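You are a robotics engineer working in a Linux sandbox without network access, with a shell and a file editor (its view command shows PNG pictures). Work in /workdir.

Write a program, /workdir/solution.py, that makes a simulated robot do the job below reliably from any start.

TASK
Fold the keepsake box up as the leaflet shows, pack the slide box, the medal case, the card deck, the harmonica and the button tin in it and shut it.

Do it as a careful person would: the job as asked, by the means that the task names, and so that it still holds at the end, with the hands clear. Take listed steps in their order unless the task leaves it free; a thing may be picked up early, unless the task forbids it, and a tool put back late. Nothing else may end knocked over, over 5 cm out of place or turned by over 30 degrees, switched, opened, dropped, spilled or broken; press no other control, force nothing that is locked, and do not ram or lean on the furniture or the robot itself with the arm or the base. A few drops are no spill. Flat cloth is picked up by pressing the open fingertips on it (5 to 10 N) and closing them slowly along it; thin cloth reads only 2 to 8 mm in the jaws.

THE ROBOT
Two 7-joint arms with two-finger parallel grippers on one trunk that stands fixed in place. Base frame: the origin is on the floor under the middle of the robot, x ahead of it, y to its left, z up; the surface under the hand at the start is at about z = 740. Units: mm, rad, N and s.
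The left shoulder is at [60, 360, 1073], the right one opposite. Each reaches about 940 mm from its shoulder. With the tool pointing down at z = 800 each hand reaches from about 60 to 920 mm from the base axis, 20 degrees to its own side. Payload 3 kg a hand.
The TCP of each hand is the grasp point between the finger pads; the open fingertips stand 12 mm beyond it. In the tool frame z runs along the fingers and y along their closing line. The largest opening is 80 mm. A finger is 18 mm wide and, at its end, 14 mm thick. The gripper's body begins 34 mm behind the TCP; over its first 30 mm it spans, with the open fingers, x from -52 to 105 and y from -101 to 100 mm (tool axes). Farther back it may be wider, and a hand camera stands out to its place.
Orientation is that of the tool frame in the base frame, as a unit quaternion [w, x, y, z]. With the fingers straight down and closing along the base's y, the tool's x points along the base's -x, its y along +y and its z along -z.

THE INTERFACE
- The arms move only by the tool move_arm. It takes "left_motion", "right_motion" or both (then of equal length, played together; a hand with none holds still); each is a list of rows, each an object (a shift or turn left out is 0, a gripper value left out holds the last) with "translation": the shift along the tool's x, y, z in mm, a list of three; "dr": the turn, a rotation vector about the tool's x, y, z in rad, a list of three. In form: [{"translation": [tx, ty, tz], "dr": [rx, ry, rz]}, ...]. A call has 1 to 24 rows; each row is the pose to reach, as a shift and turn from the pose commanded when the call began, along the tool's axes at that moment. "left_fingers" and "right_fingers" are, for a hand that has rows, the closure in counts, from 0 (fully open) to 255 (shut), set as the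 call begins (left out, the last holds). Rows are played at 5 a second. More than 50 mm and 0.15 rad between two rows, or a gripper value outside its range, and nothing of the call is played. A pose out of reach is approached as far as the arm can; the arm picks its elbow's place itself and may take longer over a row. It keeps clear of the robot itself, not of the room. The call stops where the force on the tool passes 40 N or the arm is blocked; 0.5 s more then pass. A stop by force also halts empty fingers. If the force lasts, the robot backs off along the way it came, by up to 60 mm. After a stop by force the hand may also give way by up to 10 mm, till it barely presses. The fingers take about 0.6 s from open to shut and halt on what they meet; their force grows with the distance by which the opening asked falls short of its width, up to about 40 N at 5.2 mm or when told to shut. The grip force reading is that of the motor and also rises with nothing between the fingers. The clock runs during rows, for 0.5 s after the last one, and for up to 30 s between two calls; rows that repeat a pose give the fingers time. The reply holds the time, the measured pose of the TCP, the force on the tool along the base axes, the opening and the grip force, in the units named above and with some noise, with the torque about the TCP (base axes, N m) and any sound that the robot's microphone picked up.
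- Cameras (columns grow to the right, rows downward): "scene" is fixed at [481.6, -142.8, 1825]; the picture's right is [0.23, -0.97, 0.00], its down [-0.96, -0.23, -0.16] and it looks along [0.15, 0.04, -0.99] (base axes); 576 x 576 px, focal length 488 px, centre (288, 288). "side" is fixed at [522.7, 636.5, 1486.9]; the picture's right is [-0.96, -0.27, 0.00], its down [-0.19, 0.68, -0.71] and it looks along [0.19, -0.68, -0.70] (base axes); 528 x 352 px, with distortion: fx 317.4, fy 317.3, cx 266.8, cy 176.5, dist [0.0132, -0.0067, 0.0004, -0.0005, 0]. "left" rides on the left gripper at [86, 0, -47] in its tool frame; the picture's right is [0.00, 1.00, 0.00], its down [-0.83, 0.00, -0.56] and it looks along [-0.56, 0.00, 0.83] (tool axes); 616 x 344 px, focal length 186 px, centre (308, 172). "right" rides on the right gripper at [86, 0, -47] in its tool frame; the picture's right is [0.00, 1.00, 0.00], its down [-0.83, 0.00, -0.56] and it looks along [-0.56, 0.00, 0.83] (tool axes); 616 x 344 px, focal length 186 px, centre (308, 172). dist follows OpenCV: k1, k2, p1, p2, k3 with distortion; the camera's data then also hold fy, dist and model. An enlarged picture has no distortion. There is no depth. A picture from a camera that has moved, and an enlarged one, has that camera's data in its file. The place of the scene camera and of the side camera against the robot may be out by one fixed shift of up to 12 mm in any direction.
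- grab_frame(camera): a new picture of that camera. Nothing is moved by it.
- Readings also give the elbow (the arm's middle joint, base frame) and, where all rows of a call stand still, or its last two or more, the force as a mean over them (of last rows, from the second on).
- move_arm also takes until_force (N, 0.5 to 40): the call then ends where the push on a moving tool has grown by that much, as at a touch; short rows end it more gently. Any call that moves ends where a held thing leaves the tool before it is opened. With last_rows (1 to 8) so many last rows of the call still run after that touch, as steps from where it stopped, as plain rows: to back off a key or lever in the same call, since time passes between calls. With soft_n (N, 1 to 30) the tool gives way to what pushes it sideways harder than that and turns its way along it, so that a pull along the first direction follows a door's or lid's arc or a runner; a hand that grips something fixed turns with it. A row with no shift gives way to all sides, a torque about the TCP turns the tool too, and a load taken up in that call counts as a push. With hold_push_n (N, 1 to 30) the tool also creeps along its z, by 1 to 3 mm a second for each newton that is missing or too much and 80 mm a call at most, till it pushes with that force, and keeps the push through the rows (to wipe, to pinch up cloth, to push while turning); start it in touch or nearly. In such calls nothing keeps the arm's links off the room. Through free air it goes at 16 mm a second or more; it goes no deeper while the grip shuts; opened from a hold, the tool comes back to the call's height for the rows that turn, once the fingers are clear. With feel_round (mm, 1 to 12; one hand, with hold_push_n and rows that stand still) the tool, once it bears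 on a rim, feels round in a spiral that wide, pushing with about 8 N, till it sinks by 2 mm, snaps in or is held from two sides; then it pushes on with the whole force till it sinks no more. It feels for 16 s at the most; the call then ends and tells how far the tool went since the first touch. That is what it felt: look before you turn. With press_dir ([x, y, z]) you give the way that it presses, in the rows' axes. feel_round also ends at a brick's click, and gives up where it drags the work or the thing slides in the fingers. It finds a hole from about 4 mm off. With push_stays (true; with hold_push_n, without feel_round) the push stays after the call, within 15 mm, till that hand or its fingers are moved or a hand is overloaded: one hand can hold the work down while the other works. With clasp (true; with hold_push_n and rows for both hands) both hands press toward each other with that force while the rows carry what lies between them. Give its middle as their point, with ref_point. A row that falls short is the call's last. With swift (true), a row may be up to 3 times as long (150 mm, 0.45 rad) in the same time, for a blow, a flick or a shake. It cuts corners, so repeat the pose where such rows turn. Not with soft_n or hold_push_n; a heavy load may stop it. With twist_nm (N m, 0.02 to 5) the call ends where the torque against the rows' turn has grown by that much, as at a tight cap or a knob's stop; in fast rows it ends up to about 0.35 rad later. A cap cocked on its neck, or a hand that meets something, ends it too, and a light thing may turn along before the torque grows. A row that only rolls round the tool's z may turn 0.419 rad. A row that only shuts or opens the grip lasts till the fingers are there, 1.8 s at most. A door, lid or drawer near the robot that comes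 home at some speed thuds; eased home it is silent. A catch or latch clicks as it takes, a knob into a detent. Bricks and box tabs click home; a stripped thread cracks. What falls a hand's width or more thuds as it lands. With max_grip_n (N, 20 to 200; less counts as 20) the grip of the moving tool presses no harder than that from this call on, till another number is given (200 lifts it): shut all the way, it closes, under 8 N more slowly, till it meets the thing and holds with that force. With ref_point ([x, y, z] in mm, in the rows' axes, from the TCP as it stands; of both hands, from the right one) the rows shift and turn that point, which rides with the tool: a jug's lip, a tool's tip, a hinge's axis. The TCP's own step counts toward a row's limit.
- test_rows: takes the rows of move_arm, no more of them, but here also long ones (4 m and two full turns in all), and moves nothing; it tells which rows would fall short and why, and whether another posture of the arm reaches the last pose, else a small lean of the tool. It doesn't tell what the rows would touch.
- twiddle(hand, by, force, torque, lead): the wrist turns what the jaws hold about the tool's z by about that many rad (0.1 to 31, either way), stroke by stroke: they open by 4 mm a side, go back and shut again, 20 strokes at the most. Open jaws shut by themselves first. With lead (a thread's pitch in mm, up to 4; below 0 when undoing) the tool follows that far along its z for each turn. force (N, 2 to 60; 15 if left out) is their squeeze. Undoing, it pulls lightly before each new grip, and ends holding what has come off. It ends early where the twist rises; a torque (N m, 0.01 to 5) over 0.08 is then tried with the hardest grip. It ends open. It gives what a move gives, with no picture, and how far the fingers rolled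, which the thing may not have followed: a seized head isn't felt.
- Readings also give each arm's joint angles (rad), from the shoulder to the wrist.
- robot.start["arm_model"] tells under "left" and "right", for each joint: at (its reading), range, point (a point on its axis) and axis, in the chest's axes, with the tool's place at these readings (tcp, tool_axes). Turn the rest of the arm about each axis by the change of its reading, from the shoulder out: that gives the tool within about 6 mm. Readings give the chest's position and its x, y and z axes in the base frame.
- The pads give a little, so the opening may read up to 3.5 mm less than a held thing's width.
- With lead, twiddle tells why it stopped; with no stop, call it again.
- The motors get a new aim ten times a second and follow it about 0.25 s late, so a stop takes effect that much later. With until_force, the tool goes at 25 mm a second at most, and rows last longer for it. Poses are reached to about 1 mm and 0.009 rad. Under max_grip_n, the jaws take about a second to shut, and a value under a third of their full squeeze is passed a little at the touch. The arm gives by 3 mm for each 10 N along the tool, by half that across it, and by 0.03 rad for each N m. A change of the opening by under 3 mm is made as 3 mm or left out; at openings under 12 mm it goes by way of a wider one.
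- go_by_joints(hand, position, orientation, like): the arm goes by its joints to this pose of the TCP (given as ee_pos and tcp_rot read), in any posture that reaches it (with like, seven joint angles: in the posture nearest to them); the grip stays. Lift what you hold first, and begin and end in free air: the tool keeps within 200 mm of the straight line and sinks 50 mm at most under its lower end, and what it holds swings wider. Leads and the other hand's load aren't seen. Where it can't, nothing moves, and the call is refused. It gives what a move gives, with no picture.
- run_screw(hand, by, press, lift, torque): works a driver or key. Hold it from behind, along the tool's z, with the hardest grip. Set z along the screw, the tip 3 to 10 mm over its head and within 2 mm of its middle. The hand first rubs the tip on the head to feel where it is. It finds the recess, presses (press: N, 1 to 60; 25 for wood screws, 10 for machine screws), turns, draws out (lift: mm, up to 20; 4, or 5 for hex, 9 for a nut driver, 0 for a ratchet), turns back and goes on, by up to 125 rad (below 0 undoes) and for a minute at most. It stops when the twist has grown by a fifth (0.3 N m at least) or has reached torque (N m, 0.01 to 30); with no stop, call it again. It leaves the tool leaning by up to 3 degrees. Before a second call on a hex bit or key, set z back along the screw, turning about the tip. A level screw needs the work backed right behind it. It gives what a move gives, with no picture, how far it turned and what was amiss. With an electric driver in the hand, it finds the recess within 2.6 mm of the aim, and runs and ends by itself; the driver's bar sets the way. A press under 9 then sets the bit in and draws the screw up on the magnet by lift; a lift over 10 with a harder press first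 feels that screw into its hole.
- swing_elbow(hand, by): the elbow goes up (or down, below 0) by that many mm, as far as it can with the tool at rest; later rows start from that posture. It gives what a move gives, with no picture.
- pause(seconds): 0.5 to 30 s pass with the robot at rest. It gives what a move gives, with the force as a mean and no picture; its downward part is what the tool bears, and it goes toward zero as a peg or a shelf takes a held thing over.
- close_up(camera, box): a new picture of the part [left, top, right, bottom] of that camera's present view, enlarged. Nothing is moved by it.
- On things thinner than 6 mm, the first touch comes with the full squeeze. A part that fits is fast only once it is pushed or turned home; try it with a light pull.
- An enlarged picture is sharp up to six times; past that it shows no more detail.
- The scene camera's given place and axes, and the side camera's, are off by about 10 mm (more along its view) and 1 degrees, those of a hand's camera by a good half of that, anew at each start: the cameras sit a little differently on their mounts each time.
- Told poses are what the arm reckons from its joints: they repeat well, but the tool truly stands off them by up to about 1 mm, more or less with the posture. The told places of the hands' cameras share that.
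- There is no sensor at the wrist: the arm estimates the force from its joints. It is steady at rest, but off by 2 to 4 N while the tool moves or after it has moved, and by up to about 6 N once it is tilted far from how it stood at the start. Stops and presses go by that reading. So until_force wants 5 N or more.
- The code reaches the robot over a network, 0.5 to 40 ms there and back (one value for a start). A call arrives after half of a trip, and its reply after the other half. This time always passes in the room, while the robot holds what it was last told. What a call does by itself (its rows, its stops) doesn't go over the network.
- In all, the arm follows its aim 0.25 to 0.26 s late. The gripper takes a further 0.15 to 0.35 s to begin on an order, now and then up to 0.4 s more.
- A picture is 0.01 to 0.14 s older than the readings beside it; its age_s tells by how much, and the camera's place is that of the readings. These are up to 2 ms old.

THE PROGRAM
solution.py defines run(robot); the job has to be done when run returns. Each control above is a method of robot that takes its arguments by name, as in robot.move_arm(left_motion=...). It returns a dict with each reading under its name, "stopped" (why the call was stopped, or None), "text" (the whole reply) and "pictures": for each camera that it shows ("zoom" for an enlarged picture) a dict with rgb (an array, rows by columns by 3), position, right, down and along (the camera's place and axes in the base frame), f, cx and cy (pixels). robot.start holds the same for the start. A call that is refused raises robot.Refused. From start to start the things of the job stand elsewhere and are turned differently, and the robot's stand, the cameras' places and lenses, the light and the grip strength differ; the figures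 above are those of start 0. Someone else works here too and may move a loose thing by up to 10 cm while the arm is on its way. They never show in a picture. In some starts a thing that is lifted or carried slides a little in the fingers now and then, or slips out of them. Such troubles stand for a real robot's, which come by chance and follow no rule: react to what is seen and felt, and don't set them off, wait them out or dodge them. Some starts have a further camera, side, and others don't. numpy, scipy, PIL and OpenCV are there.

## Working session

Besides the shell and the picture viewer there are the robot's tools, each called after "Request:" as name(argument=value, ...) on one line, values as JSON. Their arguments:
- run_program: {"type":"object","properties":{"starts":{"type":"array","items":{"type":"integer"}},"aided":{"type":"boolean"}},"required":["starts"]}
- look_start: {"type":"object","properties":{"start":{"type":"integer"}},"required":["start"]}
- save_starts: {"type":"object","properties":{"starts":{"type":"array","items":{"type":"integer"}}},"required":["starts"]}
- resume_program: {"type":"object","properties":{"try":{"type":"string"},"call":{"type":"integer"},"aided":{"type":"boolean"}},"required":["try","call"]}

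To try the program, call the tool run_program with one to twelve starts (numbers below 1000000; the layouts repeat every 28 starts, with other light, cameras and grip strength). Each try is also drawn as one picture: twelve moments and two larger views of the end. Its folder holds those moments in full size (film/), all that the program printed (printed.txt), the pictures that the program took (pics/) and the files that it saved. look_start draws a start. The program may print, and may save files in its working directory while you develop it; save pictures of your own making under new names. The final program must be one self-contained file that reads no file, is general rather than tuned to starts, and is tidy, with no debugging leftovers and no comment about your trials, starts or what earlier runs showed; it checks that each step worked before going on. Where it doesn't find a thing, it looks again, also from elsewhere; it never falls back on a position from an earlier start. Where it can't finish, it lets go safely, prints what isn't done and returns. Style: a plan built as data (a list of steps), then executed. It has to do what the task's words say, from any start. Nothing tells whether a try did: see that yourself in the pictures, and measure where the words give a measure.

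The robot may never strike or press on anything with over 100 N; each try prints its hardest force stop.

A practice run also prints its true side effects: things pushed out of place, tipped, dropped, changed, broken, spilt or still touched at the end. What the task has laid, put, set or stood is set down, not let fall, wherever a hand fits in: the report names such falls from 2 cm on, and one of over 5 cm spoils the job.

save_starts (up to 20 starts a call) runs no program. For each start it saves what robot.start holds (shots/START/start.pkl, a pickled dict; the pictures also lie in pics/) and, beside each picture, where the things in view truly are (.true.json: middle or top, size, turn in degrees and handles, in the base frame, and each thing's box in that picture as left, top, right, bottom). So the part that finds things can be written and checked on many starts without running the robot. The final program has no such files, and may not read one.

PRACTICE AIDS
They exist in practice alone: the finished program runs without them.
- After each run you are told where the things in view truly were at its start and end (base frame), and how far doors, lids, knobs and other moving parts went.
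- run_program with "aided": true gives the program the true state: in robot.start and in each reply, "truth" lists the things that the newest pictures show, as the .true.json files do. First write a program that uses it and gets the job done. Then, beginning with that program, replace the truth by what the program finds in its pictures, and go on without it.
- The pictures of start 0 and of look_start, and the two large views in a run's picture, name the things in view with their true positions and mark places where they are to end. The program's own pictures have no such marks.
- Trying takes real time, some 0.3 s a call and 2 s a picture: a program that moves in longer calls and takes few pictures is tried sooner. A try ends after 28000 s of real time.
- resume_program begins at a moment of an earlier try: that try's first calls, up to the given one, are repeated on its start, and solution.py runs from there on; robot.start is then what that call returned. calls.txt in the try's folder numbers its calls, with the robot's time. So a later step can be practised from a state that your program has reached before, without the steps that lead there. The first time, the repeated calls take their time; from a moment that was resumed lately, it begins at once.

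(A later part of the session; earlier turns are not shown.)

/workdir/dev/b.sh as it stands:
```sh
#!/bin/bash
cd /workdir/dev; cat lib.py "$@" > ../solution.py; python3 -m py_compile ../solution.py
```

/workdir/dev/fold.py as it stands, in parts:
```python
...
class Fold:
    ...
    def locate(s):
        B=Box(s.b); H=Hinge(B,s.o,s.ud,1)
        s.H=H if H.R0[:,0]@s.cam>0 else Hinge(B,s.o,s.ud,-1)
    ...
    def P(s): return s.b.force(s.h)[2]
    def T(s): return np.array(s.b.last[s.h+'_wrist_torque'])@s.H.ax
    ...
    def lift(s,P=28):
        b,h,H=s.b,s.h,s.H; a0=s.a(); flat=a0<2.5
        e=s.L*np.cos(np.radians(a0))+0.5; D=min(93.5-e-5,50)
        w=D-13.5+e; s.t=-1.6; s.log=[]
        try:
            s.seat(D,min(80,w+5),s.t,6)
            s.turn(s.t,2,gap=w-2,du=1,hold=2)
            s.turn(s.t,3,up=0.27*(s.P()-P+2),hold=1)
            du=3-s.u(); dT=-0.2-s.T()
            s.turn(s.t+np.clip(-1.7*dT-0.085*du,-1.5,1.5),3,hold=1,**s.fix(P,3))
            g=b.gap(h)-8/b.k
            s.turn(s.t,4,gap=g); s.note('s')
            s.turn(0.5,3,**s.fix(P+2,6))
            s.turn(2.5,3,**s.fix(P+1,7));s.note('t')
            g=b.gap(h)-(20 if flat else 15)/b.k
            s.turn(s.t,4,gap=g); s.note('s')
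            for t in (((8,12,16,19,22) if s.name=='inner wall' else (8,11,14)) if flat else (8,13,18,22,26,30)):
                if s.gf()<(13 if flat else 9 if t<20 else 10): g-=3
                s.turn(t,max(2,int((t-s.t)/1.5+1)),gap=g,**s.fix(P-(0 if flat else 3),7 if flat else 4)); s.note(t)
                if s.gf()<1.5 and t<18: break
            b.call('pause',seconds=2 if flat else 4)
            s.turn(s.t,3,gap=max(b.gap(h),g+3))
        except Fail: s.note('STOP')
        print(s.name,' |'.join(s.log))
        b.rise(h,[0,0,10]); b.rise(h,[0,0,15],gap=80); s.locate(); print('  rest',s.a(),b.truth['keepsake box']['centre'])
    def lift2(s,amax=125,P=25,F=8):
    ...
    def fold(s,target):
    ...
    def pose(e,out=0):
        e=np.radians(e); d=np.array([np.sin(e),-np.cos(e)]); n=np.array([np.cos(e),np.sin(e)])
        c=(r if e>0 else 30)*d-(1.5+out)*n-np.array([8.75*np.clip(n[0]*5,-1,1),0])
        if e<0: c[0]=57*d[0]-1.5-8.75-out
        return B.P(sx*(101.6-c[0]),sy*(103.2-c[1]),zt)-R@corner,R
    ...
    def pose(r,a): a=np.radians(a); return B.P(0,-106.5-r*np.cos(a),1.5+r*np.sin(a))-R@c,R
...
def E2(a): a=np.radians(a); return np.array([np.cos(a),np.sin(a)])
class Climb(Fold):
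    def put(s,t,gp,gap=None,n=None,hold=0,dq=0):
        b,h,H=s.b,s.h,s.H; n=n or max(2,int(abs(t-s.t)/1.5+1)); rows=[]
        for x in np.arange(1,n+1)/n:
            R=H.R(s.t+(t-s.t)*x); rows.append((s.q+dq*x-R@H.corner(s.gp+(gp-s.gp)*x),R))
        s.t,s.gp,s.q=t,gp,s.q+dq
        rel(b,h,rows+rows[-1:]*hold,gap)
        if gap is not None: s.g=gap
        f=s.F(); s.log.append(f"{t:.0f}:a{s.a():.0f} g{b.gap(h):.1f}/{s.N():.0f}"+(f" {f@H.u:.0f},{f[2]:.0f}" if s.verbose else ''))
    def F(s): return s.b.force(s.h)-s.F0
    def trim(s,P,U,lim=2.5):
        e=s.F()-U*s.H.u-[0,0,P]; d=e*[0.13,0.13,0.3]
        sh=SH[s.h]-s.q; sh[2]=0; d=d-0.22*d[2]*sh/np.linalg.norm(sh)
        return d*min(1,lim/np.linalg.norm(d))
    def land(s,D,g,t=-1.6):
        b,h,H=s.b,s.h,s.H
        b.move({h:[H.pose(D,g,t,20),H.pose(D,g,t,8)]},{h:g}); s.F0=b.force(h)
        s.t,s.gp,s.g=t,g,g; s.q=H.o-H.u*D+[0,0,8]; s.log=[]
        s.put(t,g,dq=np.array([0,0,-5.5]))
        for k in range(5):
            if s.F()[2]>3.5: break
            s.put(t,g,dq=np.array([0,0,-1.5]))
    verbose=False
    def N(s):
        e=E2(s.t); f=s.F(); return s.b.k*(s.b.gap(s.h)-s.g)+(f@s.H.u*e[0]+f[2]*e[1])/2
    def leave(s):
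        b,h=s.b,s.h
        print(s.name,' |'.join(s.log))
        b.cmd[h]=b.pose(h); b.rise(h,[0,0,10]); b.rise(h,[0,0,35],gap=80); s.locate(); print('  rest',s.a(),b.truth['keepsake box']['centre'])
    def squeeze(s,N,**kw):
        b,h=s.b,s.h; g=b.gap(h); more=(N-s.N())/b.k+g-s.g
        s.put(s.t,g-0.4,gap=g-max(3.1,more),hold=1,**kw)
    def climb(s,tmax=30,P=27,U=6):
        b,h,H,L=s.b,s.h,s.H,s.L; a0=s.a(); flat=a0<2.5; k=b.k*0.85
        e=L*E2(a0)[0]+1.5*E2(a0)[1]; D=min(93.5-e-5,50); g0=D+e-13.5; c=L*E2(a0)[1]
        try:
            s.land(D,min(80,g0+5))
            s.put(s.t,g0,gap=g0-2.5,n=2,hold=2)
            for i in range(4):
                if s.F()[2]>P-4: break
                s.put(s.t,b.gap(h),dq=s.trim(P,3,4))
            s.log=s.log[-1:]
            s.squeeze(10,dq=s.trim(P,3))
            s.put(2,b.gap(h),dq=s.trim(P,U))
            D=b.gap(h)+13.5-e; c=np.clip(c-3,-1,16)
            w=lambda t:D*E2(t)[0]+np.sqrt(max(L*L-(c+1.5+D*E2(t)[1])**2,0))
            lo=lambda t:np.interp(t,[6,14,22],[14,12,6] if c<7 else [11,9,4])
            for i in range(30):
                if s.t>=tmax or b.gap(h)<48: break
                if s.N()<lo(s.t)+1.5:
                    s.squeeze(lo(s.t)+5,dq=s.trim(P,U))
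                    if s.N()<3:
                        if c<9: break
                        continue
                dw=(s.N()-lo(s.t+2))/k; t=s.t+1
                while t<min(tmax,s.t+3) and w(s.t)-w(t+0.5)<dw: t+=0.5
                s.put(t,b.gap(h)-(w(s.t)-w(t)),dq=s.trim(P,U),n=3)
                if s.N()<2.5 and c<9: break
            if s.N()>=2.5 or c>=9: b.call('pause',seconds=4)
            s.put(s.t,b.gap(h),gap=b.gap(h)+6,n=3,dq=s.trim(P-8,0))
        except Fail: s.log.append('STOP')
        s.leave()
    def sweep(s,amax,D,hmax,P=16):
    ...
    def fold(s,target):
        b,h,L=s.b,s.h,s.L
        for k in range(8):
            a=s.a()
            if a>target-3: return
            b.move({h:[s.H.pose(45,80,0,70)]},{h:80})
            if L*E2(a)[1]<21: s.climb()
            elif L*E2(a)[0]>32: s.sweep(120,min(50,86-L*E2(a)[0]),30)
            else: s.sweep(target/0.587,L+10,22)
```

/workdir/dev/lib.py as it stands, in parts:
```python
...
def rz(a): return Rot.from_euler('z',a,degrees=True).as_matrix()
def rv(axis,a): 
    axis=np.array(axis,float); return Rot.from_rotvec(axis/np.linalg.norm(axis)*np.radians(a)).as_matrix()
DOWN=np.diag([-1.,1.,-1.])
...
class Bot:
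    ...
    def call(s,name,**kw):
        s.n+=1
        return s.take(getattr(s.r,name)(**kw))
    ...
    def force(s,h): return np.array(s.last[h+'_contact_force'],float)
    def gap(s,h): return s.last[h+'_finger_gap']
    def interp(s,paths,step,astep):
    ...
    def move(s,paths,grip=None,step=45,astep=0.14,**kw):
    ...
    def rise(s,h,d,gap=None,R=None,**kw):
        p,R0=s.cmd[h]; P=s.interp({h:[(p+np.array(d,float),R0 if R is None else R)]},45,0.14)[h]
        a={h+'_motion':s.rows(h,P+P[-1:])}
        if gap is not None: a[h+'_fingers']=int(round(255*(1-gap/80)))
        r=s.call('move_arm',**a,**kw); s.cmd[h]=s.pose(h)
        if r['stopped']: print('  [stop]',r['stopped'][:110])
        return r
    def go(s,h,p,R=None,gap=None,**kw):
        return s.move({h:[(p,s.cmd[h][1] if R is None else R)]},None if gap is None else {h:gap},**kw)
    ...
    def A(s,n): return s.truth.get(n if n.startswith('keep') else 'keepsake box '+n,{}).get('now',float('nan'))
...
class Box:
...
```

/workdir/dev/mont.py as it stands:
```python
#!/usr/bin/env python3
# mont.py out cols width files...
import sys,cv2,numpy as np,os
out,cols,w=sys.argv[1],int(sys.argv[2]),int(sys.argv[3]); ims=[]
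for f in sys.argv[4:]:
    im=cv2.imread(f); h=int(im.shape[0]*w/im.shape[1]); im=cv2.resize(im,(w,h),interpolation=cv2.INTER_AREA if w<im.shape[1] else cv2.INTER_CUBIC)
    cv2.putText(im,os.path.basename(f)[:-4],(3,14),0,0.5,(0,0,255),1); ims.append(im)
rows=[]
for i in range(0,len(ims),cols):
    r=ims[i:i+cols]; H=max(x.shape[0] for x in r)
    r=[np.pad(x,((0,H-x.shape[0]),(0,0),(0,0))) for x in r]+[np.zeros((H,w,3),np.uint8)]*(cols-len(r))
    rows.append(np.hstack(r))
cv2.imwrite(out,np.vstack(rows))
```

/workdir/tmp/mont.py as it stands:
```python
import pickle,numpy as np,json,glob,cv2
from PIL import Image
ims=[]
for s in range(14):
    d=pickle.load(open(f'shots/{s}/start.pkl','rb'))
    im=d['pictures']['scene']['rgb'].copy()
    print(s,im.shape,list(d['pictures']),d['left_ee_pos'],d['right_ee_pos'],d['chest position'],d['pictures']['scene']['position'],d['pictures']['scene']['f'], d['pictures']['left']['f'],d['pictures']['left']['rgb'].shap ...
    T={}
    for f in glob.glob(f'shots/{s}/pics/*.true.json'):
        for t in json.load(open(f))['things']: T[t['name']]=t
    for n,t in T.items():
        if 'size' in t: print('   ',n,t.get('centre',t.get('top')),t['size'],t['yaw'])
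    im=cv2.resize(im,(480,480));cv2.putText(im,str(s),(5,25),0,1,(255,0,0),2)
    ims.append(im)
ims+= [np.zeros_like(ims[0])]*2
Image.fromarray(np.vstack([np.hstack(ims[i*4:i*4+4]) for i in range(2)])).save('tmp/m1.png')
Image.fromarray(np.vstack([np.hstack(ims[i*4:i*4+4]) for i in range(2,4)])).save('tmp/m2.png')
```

```bash
cd /workdir; python3 - <<'E'
s=open('/workdir/dev/fold.py').read()
s=s.replace("def climb(s,tmax=30,P=27,U=6):","def climb(s,tmax=30,P=27,U=2):")
s=s.replace("s.put(s.t,b.gap(h),dq=s.trim(P,3,4))\n            s.log=s.log[-1:]\n            s.squeeze(10,dq=s.trim(P,3))","s.put(s.t,b.gap(h),dq=s.trim(P,U,4))\n            s.log=s.log[-1:]\n            s.squeeze(10,dq=s.trim(P,U)); stuck=False")
s=s.replace("if s.N()<lo(s.t)+1.5:\n                    s.squeeze(lo(s.t)+5","if s.N()<lo(s.t)+1.5 or stuck:\n                    s.squeeze(lo(s.t)+5")
s=s.replace("s.put(t,b.gap(h)-(w(s.t)-w(t)),dq=s.trim(P,U),n=3)\n","g=b.gap(h); dw=w(s.t)-w(t); s.put(t,g-dw,dq=s.trim(P,U),n=3); stuck=s.t>12 and g-b.gap(h)<0.4*dw\n")
s=s.replace("""(f" {f@H.u:.0f},{f[2]:.0f}" if s.verbose else '')""","""(f" {f@H.u:.0f},{f@H.ax:.0f},{f[2]:.0f} x{b.truth['keepsake box']['centre'][0]%100:.0f}" if s.verbose else '')""")
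s=s.replace("print(s.name,' |'.join(s.log))\n        b.cmd[h]=b.pose(h)","print(s.name,' |'.join(s.log[-s.tail:]))\n        b.cmd[h]=b.pose(h)").replace("    verbose=False\n","    verbose=False; tail=99\n")
open('/workdir/dev/fold.py','w').write(s)
E
cat > dev/e23.py <<'E'
def run(robot):
    b=Bot(robot); b.k=2.5; Climb.verbose=True; Climb.tail=5
    b.go('left',[500,420,950]); b.go('right',[500,-420,950]); b.call('grab_frame',camera='scene')
    for name,cam,h in (('right side',[0,-1,0],'right'),('left side',[0,-1,0],'right'),('right lid wing',[0,1,0],'left'),('left lid wing',[0,1,0],'left')):
      F=Climb(b,h,name,cam)
      b.move({h:[F.H.pose(45,80,0,110)]},{h:80}); b.call('grab_frame',camera=h);F.locate()
      F.fold(33)
      b.rise(h,[0,0,60],gap=80)
      if name=='left side': b.go('right',[500,-420,950])
E
dev/b.sh fold.py e23.py; cat runs/067_start5/printed.txt | head -8 | cut -c1-900
```

```text
right side -2:a0 g72.6/1 2,24 |-2:a0 g72.2/10 4,26 |2:a4 g71.8/12 9,22 |2:a4 g71.8/18 7,25 |5:a9 g71.8/18 6,24 |8:a13 g71.4/18 7,25 |11:a17 g71.1/19 8,24 |14:a22 g70.3/17 7,26 |17:a26 g69.5/16 7,28 |20:a32 g68.8/16 8,29 |23:a37 g67.6/14 10,28 |26:a14 g63.1/-0 3,29 |26:a14 g65.7/-1 4,26
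  rest 14.1 [597.0, -96.0, 742.0]
right side -2:a14 g72.2/-1 1,25 |-2:a14 g71.8/11 4,24 |2:a18 g71.4/11 5,25 |2:a18 g71.4/16 5,27 |5:a24 g70.7/15 6,24 |8:a28 g69.9/15 9,24 |11:a32 g69.2/13 7,23 |14:a37 g68.4/13 10,26 |17:a42 g67.3/11 9,26 |20:a47 g66.1/8 8,25 |23:a52 g65.0/6 9,28 |25:a54 g64.6/5 7,27 |25:a54 g63.8/14 4,30 |28:a60 g61.9/10 5,29 |30:a62 g61.2/10 7,30 |30:a34 g63.1/-2 2,28
  rest 34.1 [587.0, -95.0, 742.0]
left side -2:a0 g72.2/2 6,24 |-2:a0 g72.2/10 5,26 |2:a5 g71.8/10 5,22 |2:a4 g71.8/19 5,24 |5:a8 g71.4/19 6,25 |8:a12 g71.4/21 8,24 |11:a16 g71.1/21 8,26 |14:a21 g70.7/19 6,24 |17:a26 g69.9/19 7,29 |20:a31 g69.2/18 7,28 |23:a36 g68.0/16 8,28 |26:a41 g66.9/14 7,30 |29:a46 g65.7/10 6,26 |30:a48 g65.4/10 6,29 |30:a24 g68.0/-0 5,24
  rest 23.9 [590.0, -96.0, 742.0]
stop stopped in row 1 (right hand): the force on the tool passed 
left side -2:a24 g71.8/1 5,24 |-2:a24 g69.2/1 1,26 |2:a26 g68.0/1 5,27 |2:a29 g63.1/2 3,25 |2:a32 g58.1/4 3,25 |3:a35 g57.0/5 11,30 |3:a38 g53.6/5 6,26 |4:a40 g52.8/6 11,28 |4:a44 g49.8/6 5,28 |5:a46 g49.0/5 8,26 |5:a50 g46.7/8 4,24 |6:a51 g46.4/10 9,28 |STOP
```

Request:
run_program(starts=[5,3], aided=true)

```text
start 5: the program ran to its end; ended at 329 s after 234 calls; force stops 0; side effects: none; picture: runs/068_start5/film.png
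truly, at the start (base frame, mm): keepsake box middle [604.0, -97.0, 741.0], turned -6.0 degrees; slide box middle [520.0, 317.0, 750.0], turned -32.0 degrees; keepsake box inside top [604.0, -95.0, 743.0], turned -6.0 degrees; medal case middle [684.0, 371.0, 750.0], turned -71.0 degrees; card deck middle [502.0, -373.0, 749.0], turned -84.0 degrees; harmonica middle [858.0, -383.0, 749.0], turned 59.0 degrees; button tin middle [606.0, -476.0, 750.0], turned -9.0 degrees; keepsake box left front ear middle [464.0, -216.0, 741.0], turned to -0.0 degrees (shut 90.0, open 0.0); keepsake box wall top middle [588.0, -257.0, 741.0], turned to -0.0 degrees (shut 90.0, open 0.0); keepsake box inner wall middle [585.0, -285.0, 741.0], turned to 0.0 degrees (shut 90.0, open 0.0); keepsake box front wall middle [591.0, -228.0, 741.0], turned to -0.0 degrees (shut 90.0, open 0.0); keepsake box left side middle [477.0, -84.0, 741.0], turned to 0.0 degrees (shut 90.0, open 0.0); keepsake box left back ear middle [490.0, 47.0, 741.0], turned to 0.0 degrees (shut 90.0, open 0.0); keepsake box left lid wing middle [512.0, 176.0, 741.0], turned to 0.0 degrees (shut 90.0, open 0.0); keepsake box back wall middle [616.0, 35.0, 741.0], turned to -0.0 degrees (shut 90.0, open 0.0); keepsake box lid middle [629.0, 161.0, 741.0], turned to 0.0 degrees (shut 90.0, open 0.0)
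truly, at the end (base frame, mm): keepsake box middle [581.0, -98.0, 742.0], turned -6.0 degrees; slide box middle [496.0, 323.0, 750.0], turned -30.0 degrees; keepsake box inside top [581.0, -96.0, 743.0], turned -6.0 degrees; medal case middle [684.0, 371.0, 750.0], turned -71.0 degrees; card deck middle [502.0, -373.0, 749.0], turned -84.0 degrees; harmonica middle [858.0, -383.0, 749.0], turned 59.0 degrees; button tin middle [606.0, -476.0, 750.0], turned -9.0 degrees; keepsake box left lid wing middle [493.0, 175.0, 754.0], turned to 36.5 degrees (shut 90.0, open 0.0); keepsake box left back ear middle [483.0, 44.0, 765.0], turned to -0.2 degrees (shut 90.0, open 0.0); keepsake box lid middle [606.0, 160.0, 741.0], turned to 0.0 degrees (shut 90.0, open 0.0); keepsake box back wall middle [593.0, 34.0, 741.0], turned to 0.0 degrees (shut 90.0, open 0.0); keepsake box lid flap middle [618.0, 282.0, 742.0], turned to 0.1 degrees (shut 90.0, open 0.0); keepsake box right lid wing middle [717.0, 153.0, 755.0], turned to 43.3 degrees (shut 90.0, open 0.0); keepsake box inner wall middle [562.0, -287.0, 742.0], turned to 0.0 degrees (shut 90.0, open 0.0); keepsake box left side middle [470.0, -87.0, 765.0], turned to 68.0 degrees (shut 90.0, open 0.0); keepsake box right back ear middle [716.0, 21.0, 755.0], turned to 0.0 degrees (shut 90.0, open 0.0)
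truly, parts that move: keepsake box left front ear turns from 90 (shut) to 0 (open) degrees: -0 at the start, -0.2 to -0 on the way, -0.2 at the end; keepsake box wall top turns from 90 (shut) to 0 (open) degrees: -0 at the start, -0 to -0 on the way, 0 at the end; keepsake box inner wall turns from 90 (shut) to 0 (open) degrees: 0 at the start, 0 to 0 on the way, 0 at the end; keepsake box front wall turns from 90 (shut) to 0 (open) degrees: -0 at the start, -0 to 0.1 on the way, 0 at the end; keepsake box left side turns from 90 (shut) to 0 (open) degrees: 0 at the start, 0 to 119.8 on the way, 68 at the end; keepsake box left back ear turns from 90 (shut) to 0 (open) degrees: 0 at the start, -0.2 to 0 on the way, -0.2 at the end; keepsake box left lid wing turns from 90 (shut) to 0 (open) degrees: 0 at the start, 0 to 66.6 on the way, 36.5 at the end; keepsake box back wall turns from 90 (shut) to 0 (open) degrees: -0 at the start, -0.1 to 0.1 on the way, 0 at the end
right side 14:a21 g68.4/15 6,-1,25 x3 |17:a26 g67.6/14 5,-1,28 x3 |20:a31 g66.9/13 7,2,27 x3 |23:a11 g63.1/2 1,2,28 x3 |23:a11 g66.5/1 4,-0,26 x3
  rest 10.6 [598.0, -97.0, 742.0]
right side 26:a52 g64.2/7 4,3,28 x99 |26:a53 g63.8/14 3,2,30 x99 |28:a58 g61.9/9 2,0,26 x99 |30:a60 g61.2/8 2,-0,28 x99 |30:a32 g63.8/-1 2,-1,26 x95
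  rest 32.3 [591.0, -97.0, 742.0]
left side 23:a36 g68.4/13 4,2,28 x91 |26:a41 g67.6/14 7,-3,31 x91 |29:a46 g66.1/8 3,-2,27 x91 |30:a48 g65.7/7 3,1,26 x91 |30:a24 g69.2/1 3,2,23 x91
  rest 23.8 [590.0, -98.0, 742.0]
left side 3:a44 g49.4/8 5,-1,28 x88 |4:a46 g48.6/7 6,-1,29 x88 |4:a47 g48.3/15 6,-0,27 x88 |7:a50 g47.9/14 4,2,21 x88 |7:a45 g53.6/4 1,-0,23 x92
  rest 28.3 [592.0, -100.0, 742.0]
left side (109)31:a109 g30.0/6 5,-0,19 x91 |(120)31:a120 g22.4/6 4,-1,19 x91 |31:a94 g40.3/1 -4,1,10 x95 |31:a80 g53.2/1 -2,1,8 x96 |31:a69 g60.4/-1 -2,-1,11 x95
  rest 68.3 [593.0, -100.0, 742.0]
right lid wing 14:a26 g69.5/16 4,1,25 x94 |17:a32 g68.4/12 1,-2,27 x94 |20:a38 g67.3/12 5,0,27 x94 |23:a14 g63.5/1 -1,-0,28 x94 |23:a14 g67.3/0 2,-0,25 x93
  rest 14.0 [590.0, -99.0, 742.0]
right lid wing 28:a71 g57.0/7 2,1,27 x89 |29:a73 g56.2/5 1,-0,27 x89 |29:a75 g54.7/11 -1,-0,29 x89 |30:a77 g54.0/10 2,-1,29 x89 |30:a43 g56.6/1 6,-1,26 x82
  rest 43.4 [578.0, -99.0, 742.0]
left lid wing 11:a17 g69.5/16 6,-0,24 x79 |14:a22 g68.8/15 6,-1,27 x79 |17:a28 g68.0/13 4,0,27 x79 |20:a9 g63.8/2 1,1,26 x79 |20:a9 g67.3/-1 3,2,24 x80
  rest 9.0 [578.0, -98.0, 742.0]
left lid wing 26:a58 g62.7/7 1,1,26 x78 |26:a59 g61.9/12 0,-1,27 x78 |29:a65 g59.7/10 5,1,30 x78 |30:a66 g59.3/7 2,2,26 x78 |30:a36 g61.9/-2 0,-2,22 x82
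  rest 36.5 [581.0, -98.0, 742.0]

start 3: the program ran to its end; ended at 456 s after 336 calls; force stops 4, the hardest at 46 N; side effects: none; picture: runs/068_start3/film.png
truly, at the start (base frame, mm): keepsake box middle [671.0, 14.0, 741.0], turned -13.0 degrees; slide box middle [556.0, 502.0, 750.0], turned 146.0 degrees; keepsake box inside top [671.0, 16.0, 743.0], turned -13.0 degrees; medal case middle [727.0, 562.0, 750.0], turned -13.0 degrees; card deck middle [598.0, -293.0, 749.0], turned -10.0 degrees; harmonica middle [734.0, -314.0, 749.0], turned 112.0 degrees; button tin middle [853.0, -152.0, 750.0], turned -177.0 degrees; keepsake box left front ear middle [518.0, -87.0, 741.0], turned to -0.0 degrees (shut 90.0, open 0.0); keepsake box inner wall middle [629.0, -171.0, 741.0], turned to 0.0 degrees (shut 90.0, open 0.0); keepsake box wall top middle [635.0, -143.0, 741.0], turned to -0.0 degrees (shut 90.0, open 0.0); keepsake box front wall middle [642.0, -115.0, 741.0], turned to -0.0 degrees (shut 90.0, open 0.0); keepsake box left lid wing middle [615.0, 296.0, 741.0], turned to 0.0 degrees (shut 90.0, open 0.0); keepsake box left side middle [547.0, 42.0, 741.0], turned to 0.0 degrees (shut 90.0, open 0.0); keepsake box lid middle [728.0, 267.0, 741.0], turned to 0.0 degrees (shut 90.0, open 0.0); keepsake box left back ear middle [576.0, 171.0, 741.0], turned to 0.0 degrees (shut 90.0, open 0.0); keepsake box lid flap middle [755.0, 387.0, 741.0], turned to 0.0 degrees (shut 90.0, open 0.0)
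truly, at the end (base frame, mm): keepsake box middle [581.0, 27.0, 742.0], turned -17.0 degrees; slide box middle [556.0, 502.0, 750.0], turned 146.0 degrees; keepsake box inside top [582.0, 28.0, 743.0], turned -17.0 degrees; medal case middle [727.0, 562.0, 750.0], turned -13.0 degrees; card deck middle [598.0, -293.0, 749.0], turned -10.0 degrees; harmonica middle [734.0, -314.0, 749.0], turned 112.0 degrees; button tin middle [853.0, -152.0, 750.0], turned -177.0 degrees; keepsake box left lid wing middle [549.0, 311.0, 754.0], turned to 38.0 degrees (shut 90.0, open 0.0); keepsake box lid middle [656.0, 275.0, 741.0], turned to 0.0 degrees (shut 90.0, open 0.0); keepsake box left back ear middle [501.0, 188.0, 754.0], turned to -0.3 degrees (shut 90.0, open 0.0); keepsake box back wall middle [619.0, 153.0, 742.0], turned to -0.0 degrees (shut 90.0, open 0.0); keepsake box lid flap middle [691.0, 392.0, 742.0], turned to 0.1 degrees (shut 90.0, open 0.0); keepsake box right lid wing middle [764.0, 246.0, 755.0], turned to 43.2 degrees (shut 90.0, open 0.0); keepsake box left side middle [463.0, 62.0, 755.0], turned to 30.6 degrees (shut 90.0, open 0.0); keepsake box right back ear middle [739.0, 117.0, 752.0], turned to -0.1 degrees (shut 90.0, open 0.0); keepsake box inner wall middle [527.0, -155.0, 742.0], turned to -0.1 degrees (shut 90.0, open 0.0)
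truly, parts that move: keepsake box left front ear turns from 90 (shut) to 0 (open) degrees: -0 at the start, -0.2 to -0 on the way, -0.2 at the end; keepsake box inner wall turns from 90 (shut) to 0 (open) degrees: 0 at the start, -0.1 to 0 on the way, -0.1 at the end; keepsake box wall top turns from 90 (shut) to 0 (open) degrees: -0 at the start, -0.1 to -0 on the way, -0.1 at the end; keepsake box front wall turns from 90 (shut) to 0 (open) degrees: -0 at the start, -0 to 0.9 on the way, 0.2 at the end; keepsake box left lid wing turns from 90 (shut) to 0 (open) degrees: 0 at the start, 0 to 68.8 on the way, 38 at the end; keepsake box left side turns from 90 (shut) to 0 (open) degrees: 0 at the start, 0 to 58 on the way, 30.6 at the end; keepsake box lid turns from 90 (shut) to 0 (open) degrees: 0 at the start, 0 to 0.2 on the way, 0 at the end; keepsake box left back ear turns from 90 (shut) to 0 (open) degrees: 0 at the start, -0.3 to 0.1 on the way, -0.3 at the end
 g70.9/16 2,2,24 x58 |17:a26 g70.4/17 4,2,25 x58 |20:a7 g64.9/1 -2,3,28 x59 |20:a7 g68.3/0 4,2,26 x58
  rest 6.9 [652.0, 15.0, 742.0]
right side 17:a34 g68.7/14 4,-0,26 x51 |20:a38 g67.7/12 4,-0,27 x51 |23:a43 g66.5/8 2,2,26 x51 |25:a18 g63.6/2 -0,3,30 x51 |25:a18 g67.0/1 4,2,26 x50
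  rest 17.9 [646.0, 15.0, 741.0]
right side 23:a24 g60.9/1 -2,2,30 x44 |23:a24 g56.3/1 -1,3,29 x44 |23:a24 g51.3/1 1,2,26 x45 |23:a24 g46.2/1 3,-1,25 x46 |23:a24 g49.5/3 10,-3,28 x44
  rest 23.7 [637.0, 15.0, 742.0]
stop stopped in row 1 (right hand): the force on the tool passed 
right side -2:a24 g71.6/-1 3,1,23 x39 |-2:a24 g68.9/2 1,1,25 x40 |2:a29 g67.2/1 5,-1,23 x40 |STOP
  rest 24.2 [641.0, 13.0, 741.0]
stop stopped in row 3 (right hand): the force on the tool passed 
right side (36)6:a24 g63.6/1 2,1,6 x32 |(48)12:a31 g61.9/5 3,1,11 x32 |(60)18:a35 g56.6/2 2,1,13 x28 |(72)23:a42 g52.9/7 4,2,16 x24 |STOP
  rest 24.2 [617.0, 22.0, 741.0]
stop stopped in row 2 (right hand): the force on the tool passed 
right side (48)12:a35 g61.7/5 3,0,12 x10 |(60)18:a42 g56.8/4 5,1,15 x7 |(72)23:a51 g53.7/9 5,1,14 x6 |(84)29:a54 g47.4/7 4,2,17 x99 |STOP
  rest 25.3 [589.0, 35.0, 742.0]
left side 23:a36 g68.5/15 6,-3,30 x90 |26:a42 g67.3/10 2,2,27 x90 |29:a46 g66.1/10 5,-1,29 x90 |30:a48 g65.6/8 4,-0,27 x90 |30:a24 g69.4/1 1,5,26 x91
  rest 24.0 [589.0, 33.0, 742.0]
left side 4:a48 g49.0/6 1,1,26 x87 |5:a49 g48.6/7 5,0,27 x87 |5:a50 g48.3/15 5,0,26 x87 |8:a58 g46.1/9 3,1,27 x87 |8:a47 g52.5/2 -1,5,21 x92
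  rest 31.3 [592.0, 29.0, 742.0]
right lid wing 14:a26 g69.2/16 4,1,28 x91 |17:a32 g68.2/14 4,-1,27 x91 |20:a23 g65.3/5 -3,0,31 x91 |20:a12 g60.0/0 -0,1,27 x91 |20:a12 g63.9/1 5,-0,24 x91
  rest 12.4 [587.0, 30.0, 742.0]
right lid wing 28:a71 g56.1/9 2,-1,27 x87 |30:a73 g55.4/7 2,-1,28 x87 |30:a74 g54.1/11 -2,0,28 x87 |30:a76 g53.2/10 2,-1,28 x87 |30:a43 g57.5/3 2,1,24 x82
  rest 43.3 [577.0, 32.0, 742.0]
left lid wing 14:a22 g70.4/18 5,1,27 x79 |17:a28 g69.4/15 4,1,26 x79 |20:a34 g68.3/15 7,-0,30 x79 |23:a12 g64.6/1 -2,-1,24 x78 |23:a12 g68.5/1 4,1,24 x79
  rest 12.1 [578.0, 31.0, 742.0]
stop stopped in row 3 (left hand): the force on the tool passed i
left lid wing 17:a43 g65.6/12 5,-0,26 x79 |20:a47 g64.6/9 4,0,27 x79 |20:a48 g64.3/13 3,-0,27 x79 |22:a54 g62.6/10 3,1,28 x79 |STOP
  rest 25.7 [580.0, 30.0, 742.0]
left lid wing 4:a56 g50.7/7 3,1,28 x79 |5:a59 g50.0/6 4,-1,28 x79 |5:a65 g47.3/8 1,-2,26 x79 |6:a69 g46.2/6 3,0,26 x79 |6:a57 g51.7/3 6,0,20 x82
  rest 38.0 [581.0, 27.0, 742.0]
```

```bash
cd /workdir
python3 - <<'E'
s=open('/workdir/dev/fold.py').read()
a=s.index("            lo=lambda t:np.interp(t,[6,14,22],[14,12,6] if c<7"); z=s.index("            if s.N()>=2.5 or c>=9: b.call")
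s=s[:a]+'''            lo=lambda t:np.interp(t,[6,14,24],[16,13,8] if c<7 else [12,10,6])
            for t in (5,8,11,14,17,20,22.5,25,27.5,30):
                dw=w(s.t)-w(t)
                for i in range(3):
                    if s.N()>lo(t)+k*dw-2: break
                    s.squeeze(lo(t)+k*dw,dq=s.trim(P,U))
                    if s.N()>3.5 or c<9: break
                if s.N()<2.5 and c<9 or b.gap(h)<36: break
                s.put(t,b.gap(h)-dw,dq=s.trim(P,U),n=3)
                if s.N()<2.5 and c<9: break
'''+s[z:]
s=s.replace("if L*E2(a)[1]<21: s.climb()","if L*E2(a)[1]<20.5: s.climb()")
s+='''
def lidpt(B,th,phi,r,off=0):
    q=np.array([106.5,1.5])+51.1*E2(th)+r*E2(th+phi)+off*E2(th+phi+90); return B.P(0,q[0],q[1])
def lid_state(b): return f"{b.A('back wall'):.0f}+{b.A('lid'):.0f} f{b.A('lid flap'):.0f} w{b.A('left lid wing'):.0f},{b.A('right lid wing'):.0f}"
def grip_front(b,h,B):
    R=B.R@DOWN; p=B.P(0,-103.2,44)
    b.move({h:[(p+[0,0,90],R)]},{h:35}); b.move({h:[(p,R)]}); b.move({h:[(p,R)]*6},{h:0},max_grip_n=20); print('front gap',b.gap(h))
def raise_lid(b,h,B,top=56):
    def pose(th,up=0): return lidpt(B,th,0,203-3,30+up),B.R@rv([1,0,0],min(th,46))@DOWN
    b.move({h:[pose(0,70)]},{h:40}); b.move({h:[pose(0)]}); b.move({h:[pose(0)]*6},{h:0},max_grip_n=20); log=[b.gap(h)]
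    b.call('grab_frame',camera='scene')
    for th in (10,25,40,top):
        b.move({h:[pose(x) for x in np.linspace(th-15 if th>10 else 0,th,4)[1:]]},step=12); log.append(f'{th}:{lid_state(b)} F{b.force(h)}')
    b.call('pause',seconds=4)
    b.move({h:[pose(x) for x in np.linspace(top,30,6)[1:]]},step=12); b.move({h:[pose(30)]*4},{h:60}); b.move({h:[pose(30,55)]}); print(log,lid_state(b))
def push_lid(b,h,B,th0):
    def pose(th,phi,r,lam,off=0):
        R=B.R@rv([1,0,0],-lam)@rz(-90)@DOWN; k=np.sign((B.R.T@R[:,0])[1])
        return lidpt(B,th,phi,r,-1.5-off)-R@np.array([-k*8.75,0,11.7]),R
    p,R=pose(th0,0,183,45,14)
    b.move({h:[(p+B.R@[0,70,150],R),(p+B.R@[0,70,10],R)]},{h:0}); b.move({h:[(p,R)]}); b.call('grab_frame',camera='scene')
    def leg(ws,step=15):
        b.move({h:[pose(*w) for w in ws]},step=step); print(ws[-1],lid_state(b),b.force(h),b.force('right'),b.last.get('heard',''))
    leg([(th,0,183,45,max(0,(45-th)/3)) for th in np.linspace(th0,50,4)])
    leg([(th,0,183,45-(th-50)*0.5) for th in (60,70,80,90)])
    leg([(90,phi,183,25) for phi in (8,16,24)])
    leg([(90,phi,183,25) for phi in (32,40)])
    return pose,leg
'''
open('/workdir/dev/fold.py','w').write(s)
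E
cat > dev/e24.py <<'E'
def run(robot):
    b=Bot(robot); b.k=2.5; h='left'; Climb.tail=4
    b.call('grab_frame',camera='scene')
    F=Climb(b,h,'left lid wing',[0,1,0])
    b.move({h:[F.H.pose(45,80,0,110)]},{h:80}); b.call('grab_frame',camera=h);F.locate()
    F.fold(94); b.rise(h,[0,0,60],gap=80); b.go(h,[500,420,950]); b.call('grab_frame',camera='scene'); print('CALL',b.n)
    B=Box(b); grip_front(b,'right',B); raise_lid(b,h,B); b.call('grab_frame',camera='side'); print('CALL',b.n)
    pose,leg=push_lid(b,h,B,b.A('back wall')+b.A('lid'))
    b.call('grab_frame',camera='side'); print('CALL',b.n)
    b.move({'right':[b.cmd['right']]*3},{'right':35}); b.rise('right',[0,-15,40]); b.go('right',[520,-400,900])
    leg([(90,phi,183,25) for phi in (48,56,64)]); b.call('grab_frame',camera='side'); print('CALL',b.n)
    for phi in (70,75,78,81,84,87,89,90,90.5,91):
        leg([(90,phi,183,25)],6)
        if b.force(h)[2]>15: break
    b.call('grab_frame',camera='side'); b.call('pause',seconds=4)
    leg([(90,80,183,25)],6);leg([(90,60,183,25)],10); b.call('grab_frame',camera='side')
E
dev/b.sh fold.py e24.py; tail -1 runs/066_start10/calls.txt
```

```text
892 1243.4 s grab_frame
```

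Request:
resume_program(try="066_start10", call=892, aided=true)

```text
start 10: the program ran to its end; ended at 1366 s after 85 calls; force stops 6, the hardest at 45 N; side effects: keep box lid is still touched; picture: runs/069_start10/film.png
truly, at the start (base frame, mm): keepsake box middle [622.0, -43.0, 741.0], turned -4.0 degrees; slide box middle [656.0, 464.0, 750.0], turned 52.0 degrees; keepsake box inside top [622.0, -42.0, 743.0], turned -4.0 degrees; medal case middle [811.0, 419.0, 750.0], turned -10.0 degrees; card deck middle [537.0, -503.0, 749.0], turned -175.0 degrees; harmonica middle [652.0, -360.0, 749.0], turned 114.0 degrees; button tin middle [883.0, -291.0, 750.0], turned -138.0 degrees; keepsake box inner wall middle [607.0, -232.0, 741.0], turned to 0.0 degrees (shut 90.0, open 0.0); keepsake box left front ear middle [485.0, -166.0, 741.0], turned to -0.0 degrees (shut 90.0, open 0.0); keepsake box wall top middle [610.0, -204.0, 741.0], turned to -0.0 degrees (shut 90.0, open 0.0); keepsake box left back ear middle [505.0, 97.0, 741.0], turned to 0.0 degrees (shut 90.0, open 0.0); keepsake box back wall middle [632.0, 88.0, 741.0], turned to -0.0 degrees (shut 90.0, open 0.0); keepsake box front wall middle [612.0, -175.0, 741.0], turned to -0.0 degrees (shut 90.0, open 0.0); keepsake box left lid wing middle [524.0, 227.0, 741.0], turned to 0.0 degrees (shut 90.0, open 0.0); keepsake box lid middle [641.0, 215.0, 741.0], turned to 0.0 degrees (shut 90.0, open 0.0); keepsake box left side middle [495.0, -34.0, 741.0], turned to 0.0 degrees (shut 90.0, open 0.0)
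truly, at the end (base frame, mm): keepsake box middle [631.0, -55.0, 741.0], turned -1.0 degrees; slide box middle [664.0, 455.0, 750.0], turned 65.0 degrees; keepsake box inside top [631.0, -53.0, 743.0], turned -1.0 degrees; medal case middle [811.0, 419.0, 750.0], turned -10.0 degrees; card deck middle [537.0, -503.0, 749.0], turned -175.0 degrees; harmonica middle [652.0, -360.0, 749.0], turned 114.0 degrees; button tin middle [883.0, -291.0, 750.0], turned -138.0 degrees; keepsake box lid middle [631.0, -24.0, 852.0], turned to 61.6 degrees (shut 90.0, open 0.0); keepsake box lid flap middle [629.0, -127.0, 911.0], turned to 35.8 degrees (shut 90.0, open 0.0); keepsake box left lid wing middle [536.0, -37.0, 837.0], turned to 94.5 degrees (shut 90.0, open 0.0); keepsake box right lid wing middle [727.0, -41.0, 837.0], turned to 91.7 degrees (shut 90.0, open 0.0); keepsake box wall top middle [628.0, -158.0, 793.0], turned to 81.2 degrees (shut 90.0, open 0.0); keepsake box inner wall middle [628.0, -155.0, 768.0], turned to 97.9 degrees (shut 90.0, open 0.0); keepsake box right side middle [732.0, -57.0, 767.0], turned to 89.1 degrees (shut 90.0, open 0.0); keepsake box left side middle [529.0, -53.0, 767.0], turned to 89.2 degrees (shut 90.0, open 0.0); keepsake box front wall middle [628.0, -162.0, 767.0], turned to 89.5 degrees (shut 90.0, open 0.0)
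truly, parts that move: keepsake box inner wall turns from 90 (shut) to 0 (open) degrees: 0 at the start, 0 to 97.9 on the way, 97.9 at the end; keepsake box left front ear turns from 90 (shut) to 0 (open) degrees: -0 at the start, -0 to 89.7 on the way, 89.6 at the end; keepsake box wall top turns from 90 (shut) to 0 (open) degrees: -0 at the start, -0 to 86.9 on the way, 81.2 at the end; keepsake box left back ear turns from 90 (shut) to 0 (open) degrees: 0 at the start, 0 to 89.5 on the way, 89.5 at the end; keepsake box back wall turns from 90 (shut) to 0 (open) degrees: -0 at the start, -0.1 to 88.4 on the way, 88.4 at the end; keepsake box front wall turns from 90 (shut) to 0 (open) degrees: -0 at the start, -0 to 90.1 on the way, 89.5 at the end; keepsake box left lid wing turns from 90 (shut) to 0 (open) degrees: 0 at the start, 0 to 161.4 on the way, 94.5 at the end; keepsake box lid turns from 90 (shut) to 0 (open) degrees: 0 at the start, 0 to 88.2 on the way, 61.6 at the end
left lid wing (120)31:a125 g30.2/6 |31:a97 g49.4/1 |31:a87 g53.7/-1 |31:a73 g61.6/-1
  rest 71.6 [628.0, -17.0, 742.0]
left lid wing (160)23:a161 g13.0/4 |23:a121 g32.7/1 |23:a104 g41.6/-0 |23:a95 g54.8/0
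  rest 94.6 [629.0, -16.0, 742.0]
CALL 43
front gap 9.7
[3.0, '10:-0+6 f89 w95,92 F[ 1.   3.4 -0.1]', '25:-0+14 f88 w95,92 F[ 0.6  3.9 -1.6]', '40:-0+18 f87 w95,92 F[ 1.6  1.5 -0.7]', '56:-0+33 f74 w95,92 F[1.2 1.9 2.7]'] -0+10 f86 w94,92
CALL 59
(np.float64(50.0), 0, 183, 45, 0) -0+29 f86 w94,92 [-1.6  0.1 -0.7] [-1.4 -0.7 -1.1] 
(90, 0, 183, 25.0) -0+39 f86 w94,92 [-1.7  0.9  0. ] [-1.3 -0.1 -1. ] 
(90, 24, 183, 25) -0+39 f86 w94,92 [0.3 0.7 0. ] [-1.8  0.   0.3] 
(90, 40, 183, 25) -0+40 f90 w94,92 [-1.4  2.9  1.8] [-2.1 -1.3 -0.2] 
CALL 67
(90, 64, 183, 25) 88+57 f78 w94,92 [-1.9  0.5  1.5] [-1.   1.  -1.8] 
CALL 72
(90, 70, 183, 25) 88+65 f78 w94,92 [-2.   0.8  0. ] [-1.1  0.7 -1.9] 
(90, 75, 183, 25) 88+71 f78 w94,92 [-1.7 -0.7  1.5] [-0.9  0.9 -1.9] 
(90, 78, 183, 25) 88+76 f78 w94,92 [-1.5  0.2  0.6] [-1.   0.7 -1.6] 
(90, 81, 183, 25) 88+80 f74 w94,92 [-0.8  0.   1.8] [-1.   0.8 -1.8] 
(90, 84, 183, 25) 88+84 f60 w94,92 [-1.2 -0.6  2.8] [-0.9  1.  -1.7] 
(90, 87, 183, 25) 88+87 f36 w94,92 [-1.5  1.1  8.2] [-1.   0.4 -2. ] 
(90, 89, 183, 25) 88+88 f11 w94,92 [-2.8  1.8 12.4] [-0.8  0.7 -1.9] 
(90, 90, 183, 25) 88+88 f10 w94,92 [-4.8  2.8 17.6] [-0.8  0.7 -2.2] 
(90, 80, 183, 25) 88+81 f36 w94,92 [-0.2  0.  -1.8] [-0.9  0.6 -1.8] 
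(90, 60, 183, 25) 88+62 f36 w94,92 [-0.4 -1.4 -0.7] [-0.9  0.5 -2.3]
```

```bash
cd /workdir; ls runs/069_start10/pics/*.png; python3 dev/mont.py tmp/m.png 3 530 $(ls runs/069_start10/pics/*side.png | tail -5) $(ls runs/069_start10/pics/*scene.png | tail -1)
```

```text
runs/069_start10/pics/1014_scene.png
runs/069_start10/pics/1021_scene.png
runs/069_start10/pics/1030_side.png
runs/069_start10/pics/1033_scene.png
runs/069_start10/pics/1038_side.png
runs/069_start10/pics/1043_side.png
runs/069_start10/pics/1052_side.png
runs/069_start10/pics/1056_side.png
runs/069_start10/pics/971_scene.png
runs/069_start10/pics/972_scene.png
runs/069_start10/pics/974_left.png
```

View /workdir/tmp/m.png

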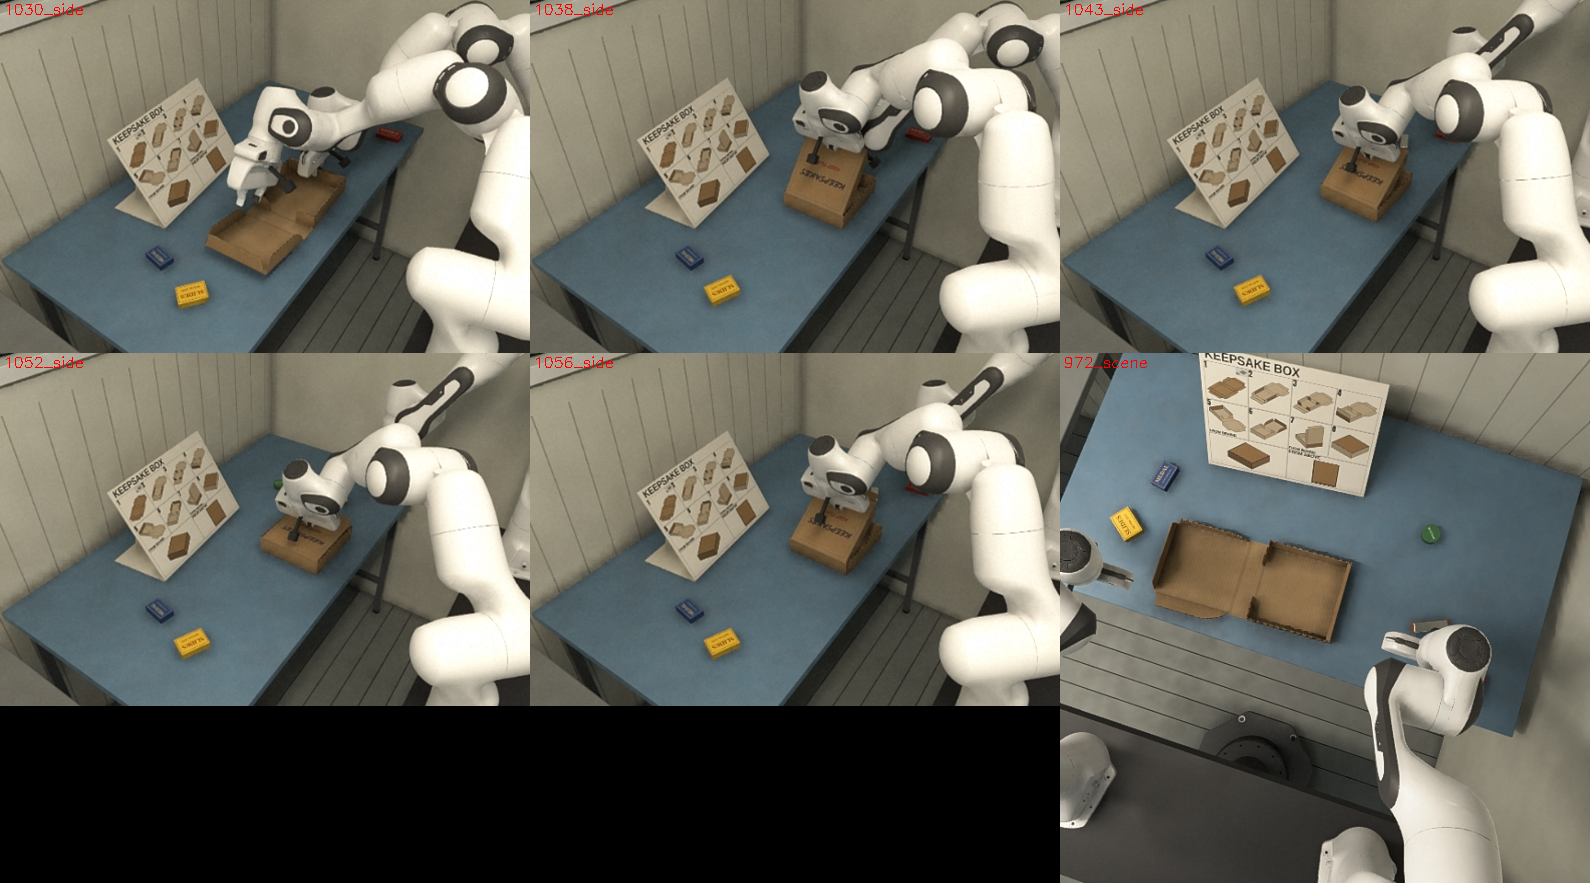

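```bash
cd /workdir
cat > tmp/lay.py <<'E'
import numpy as np,itertools
from scipy.optimize import minimize
IT={'slide':(75,54),'medal':(70,44),'deck':(88,56),'harm':(100,27),'tin':(50,50)}
N=list(IT)
def sep(a,b): return max(abs(a[0]-b[0])-a[2]-b[2],abs(a[1]-b[1])-a[3]-b[3])
def margins(x,o,order):
    R=[];F=[];W=[]
    for i,n in enumerate(N):
        l,w=IT[n]; c=x[2*i:2*i+2]
        R.append((c[0],c[1])+((l/2,w/2) if o[i] else (w/2,l/2)))
        F.append((c[0],c[1])+((9,w/2+3+16) if o[i] else (w/2+3+16,9)))
        W.append((c[0],c[1])+((11,w/2+3+26) if o[i] else (w/2+3+26,11)))
    m=[]
    for i in range(5):
        r=R[i];w=W[i]
        m+=[90-r[0]-r[2],90+r[0]-r[2],92-r[1]-r[3],82+r[1]-r[3],100-w[0]-w[2],100+w[0]-w[2],101-w[1]-w[3],98+w[1]-w[3]]
        for j in range(5):
            if order.index(j)<order.index(i): m+=[sep(R[i],R[j]),sep(F[i],R[j])]
    return np.array(m)
rng=np.random.default_rng(0); res=[]
import time;t0=time.time()
while time.time()-t0<100:
    o=rng.integers(0,2,5); order=list(rng.permutation(5)); x=np.r_[rng.uniform(-60,60,10),0]
    r=minimize(lambda z:-z[-1],x,constraints={'type':'ineq','fun':lambda z:margins(z[:-1],o,order)-z[-1]},method='SLSQP',options={'maxiter':40})
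    res.append((margins(r.x[:-1],o,order).min(),o,order,r.x[:-1]))
res.sort(key=lambda r:-r[0])
for m,o,order,x in res[:8]: print(f'{m:.1f}',[(N[i],int(x[2*i]),int(x[2*i+1]),'alongx' if o[i] else 'alongy') for i in order])
E
python3 tmp/lay.py
```

```text
3.5 [('harm', 19, -4, 'alongx'), ('slide', 32, 50, 'alongy'), ('deck', -42, 40, 'alongx'), ('tin', 34, -46, 'alongy'), ('medal', -51, -43, 'alongx')]
2.3 [('medal', 51, 33, 'alongx'), ('harm', -52, 39, 'alongy'), ('tin', -11, 36, 'alongx'), ('deck', 40, -34, 'alongy'), ('slide', -27, -39, 'alongx')]
2.2 [('medal', 40, 47, 'alongx'), ('slide', -50, -39, 'alongx'), ('deck', -40, 38, 'alongx'), ('harm', 21, -26, 'alongy'), ('tin', 62, -20, 'alongx')]
2.0 [('harm', 37, 56, 'alongx'), ('deck', 35, -39, 'alongx'), ('slide', -48, -36, 'alongx'), ('tin', 40, 15, 'alongy'), ('medal', -49, 33, 'alongx')]
2.0 [('slide', -50, -39, 'alongx'), ('harm', -2, 39, 'alongy'), ('tin', 38, 45, 'alongx'), ('deck', 41, -25, 'alongy'), ('medal', -53, 40, 'alongx')]
2.0 [('medal', -53, 19, 'alongx'), ('harm', 10, 56, 'alongx'), ('slide', -42, -42, 'alongy'), ('deck', 35, -38, 'alongx'), ('tin', 30, 16, 'alongy')]
1.7 [('medal', 28, 42, 'alongy'), ('harm', -38, -52, 'alongx'), ('slide', 50, -40, 'alongx'), ('deck', -40, 42, 'alongx'), ('tin', -41, -12, 'alongy')]
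1.7 [('harm', 54, 40, 'alongy'), ('tin', -63, 45, 'alongx'), ('slide', -42, -21, 'alongy'), ('medal', -1, 48, 'alongx'), ('deck', 30, -39, 'alongx')]
```

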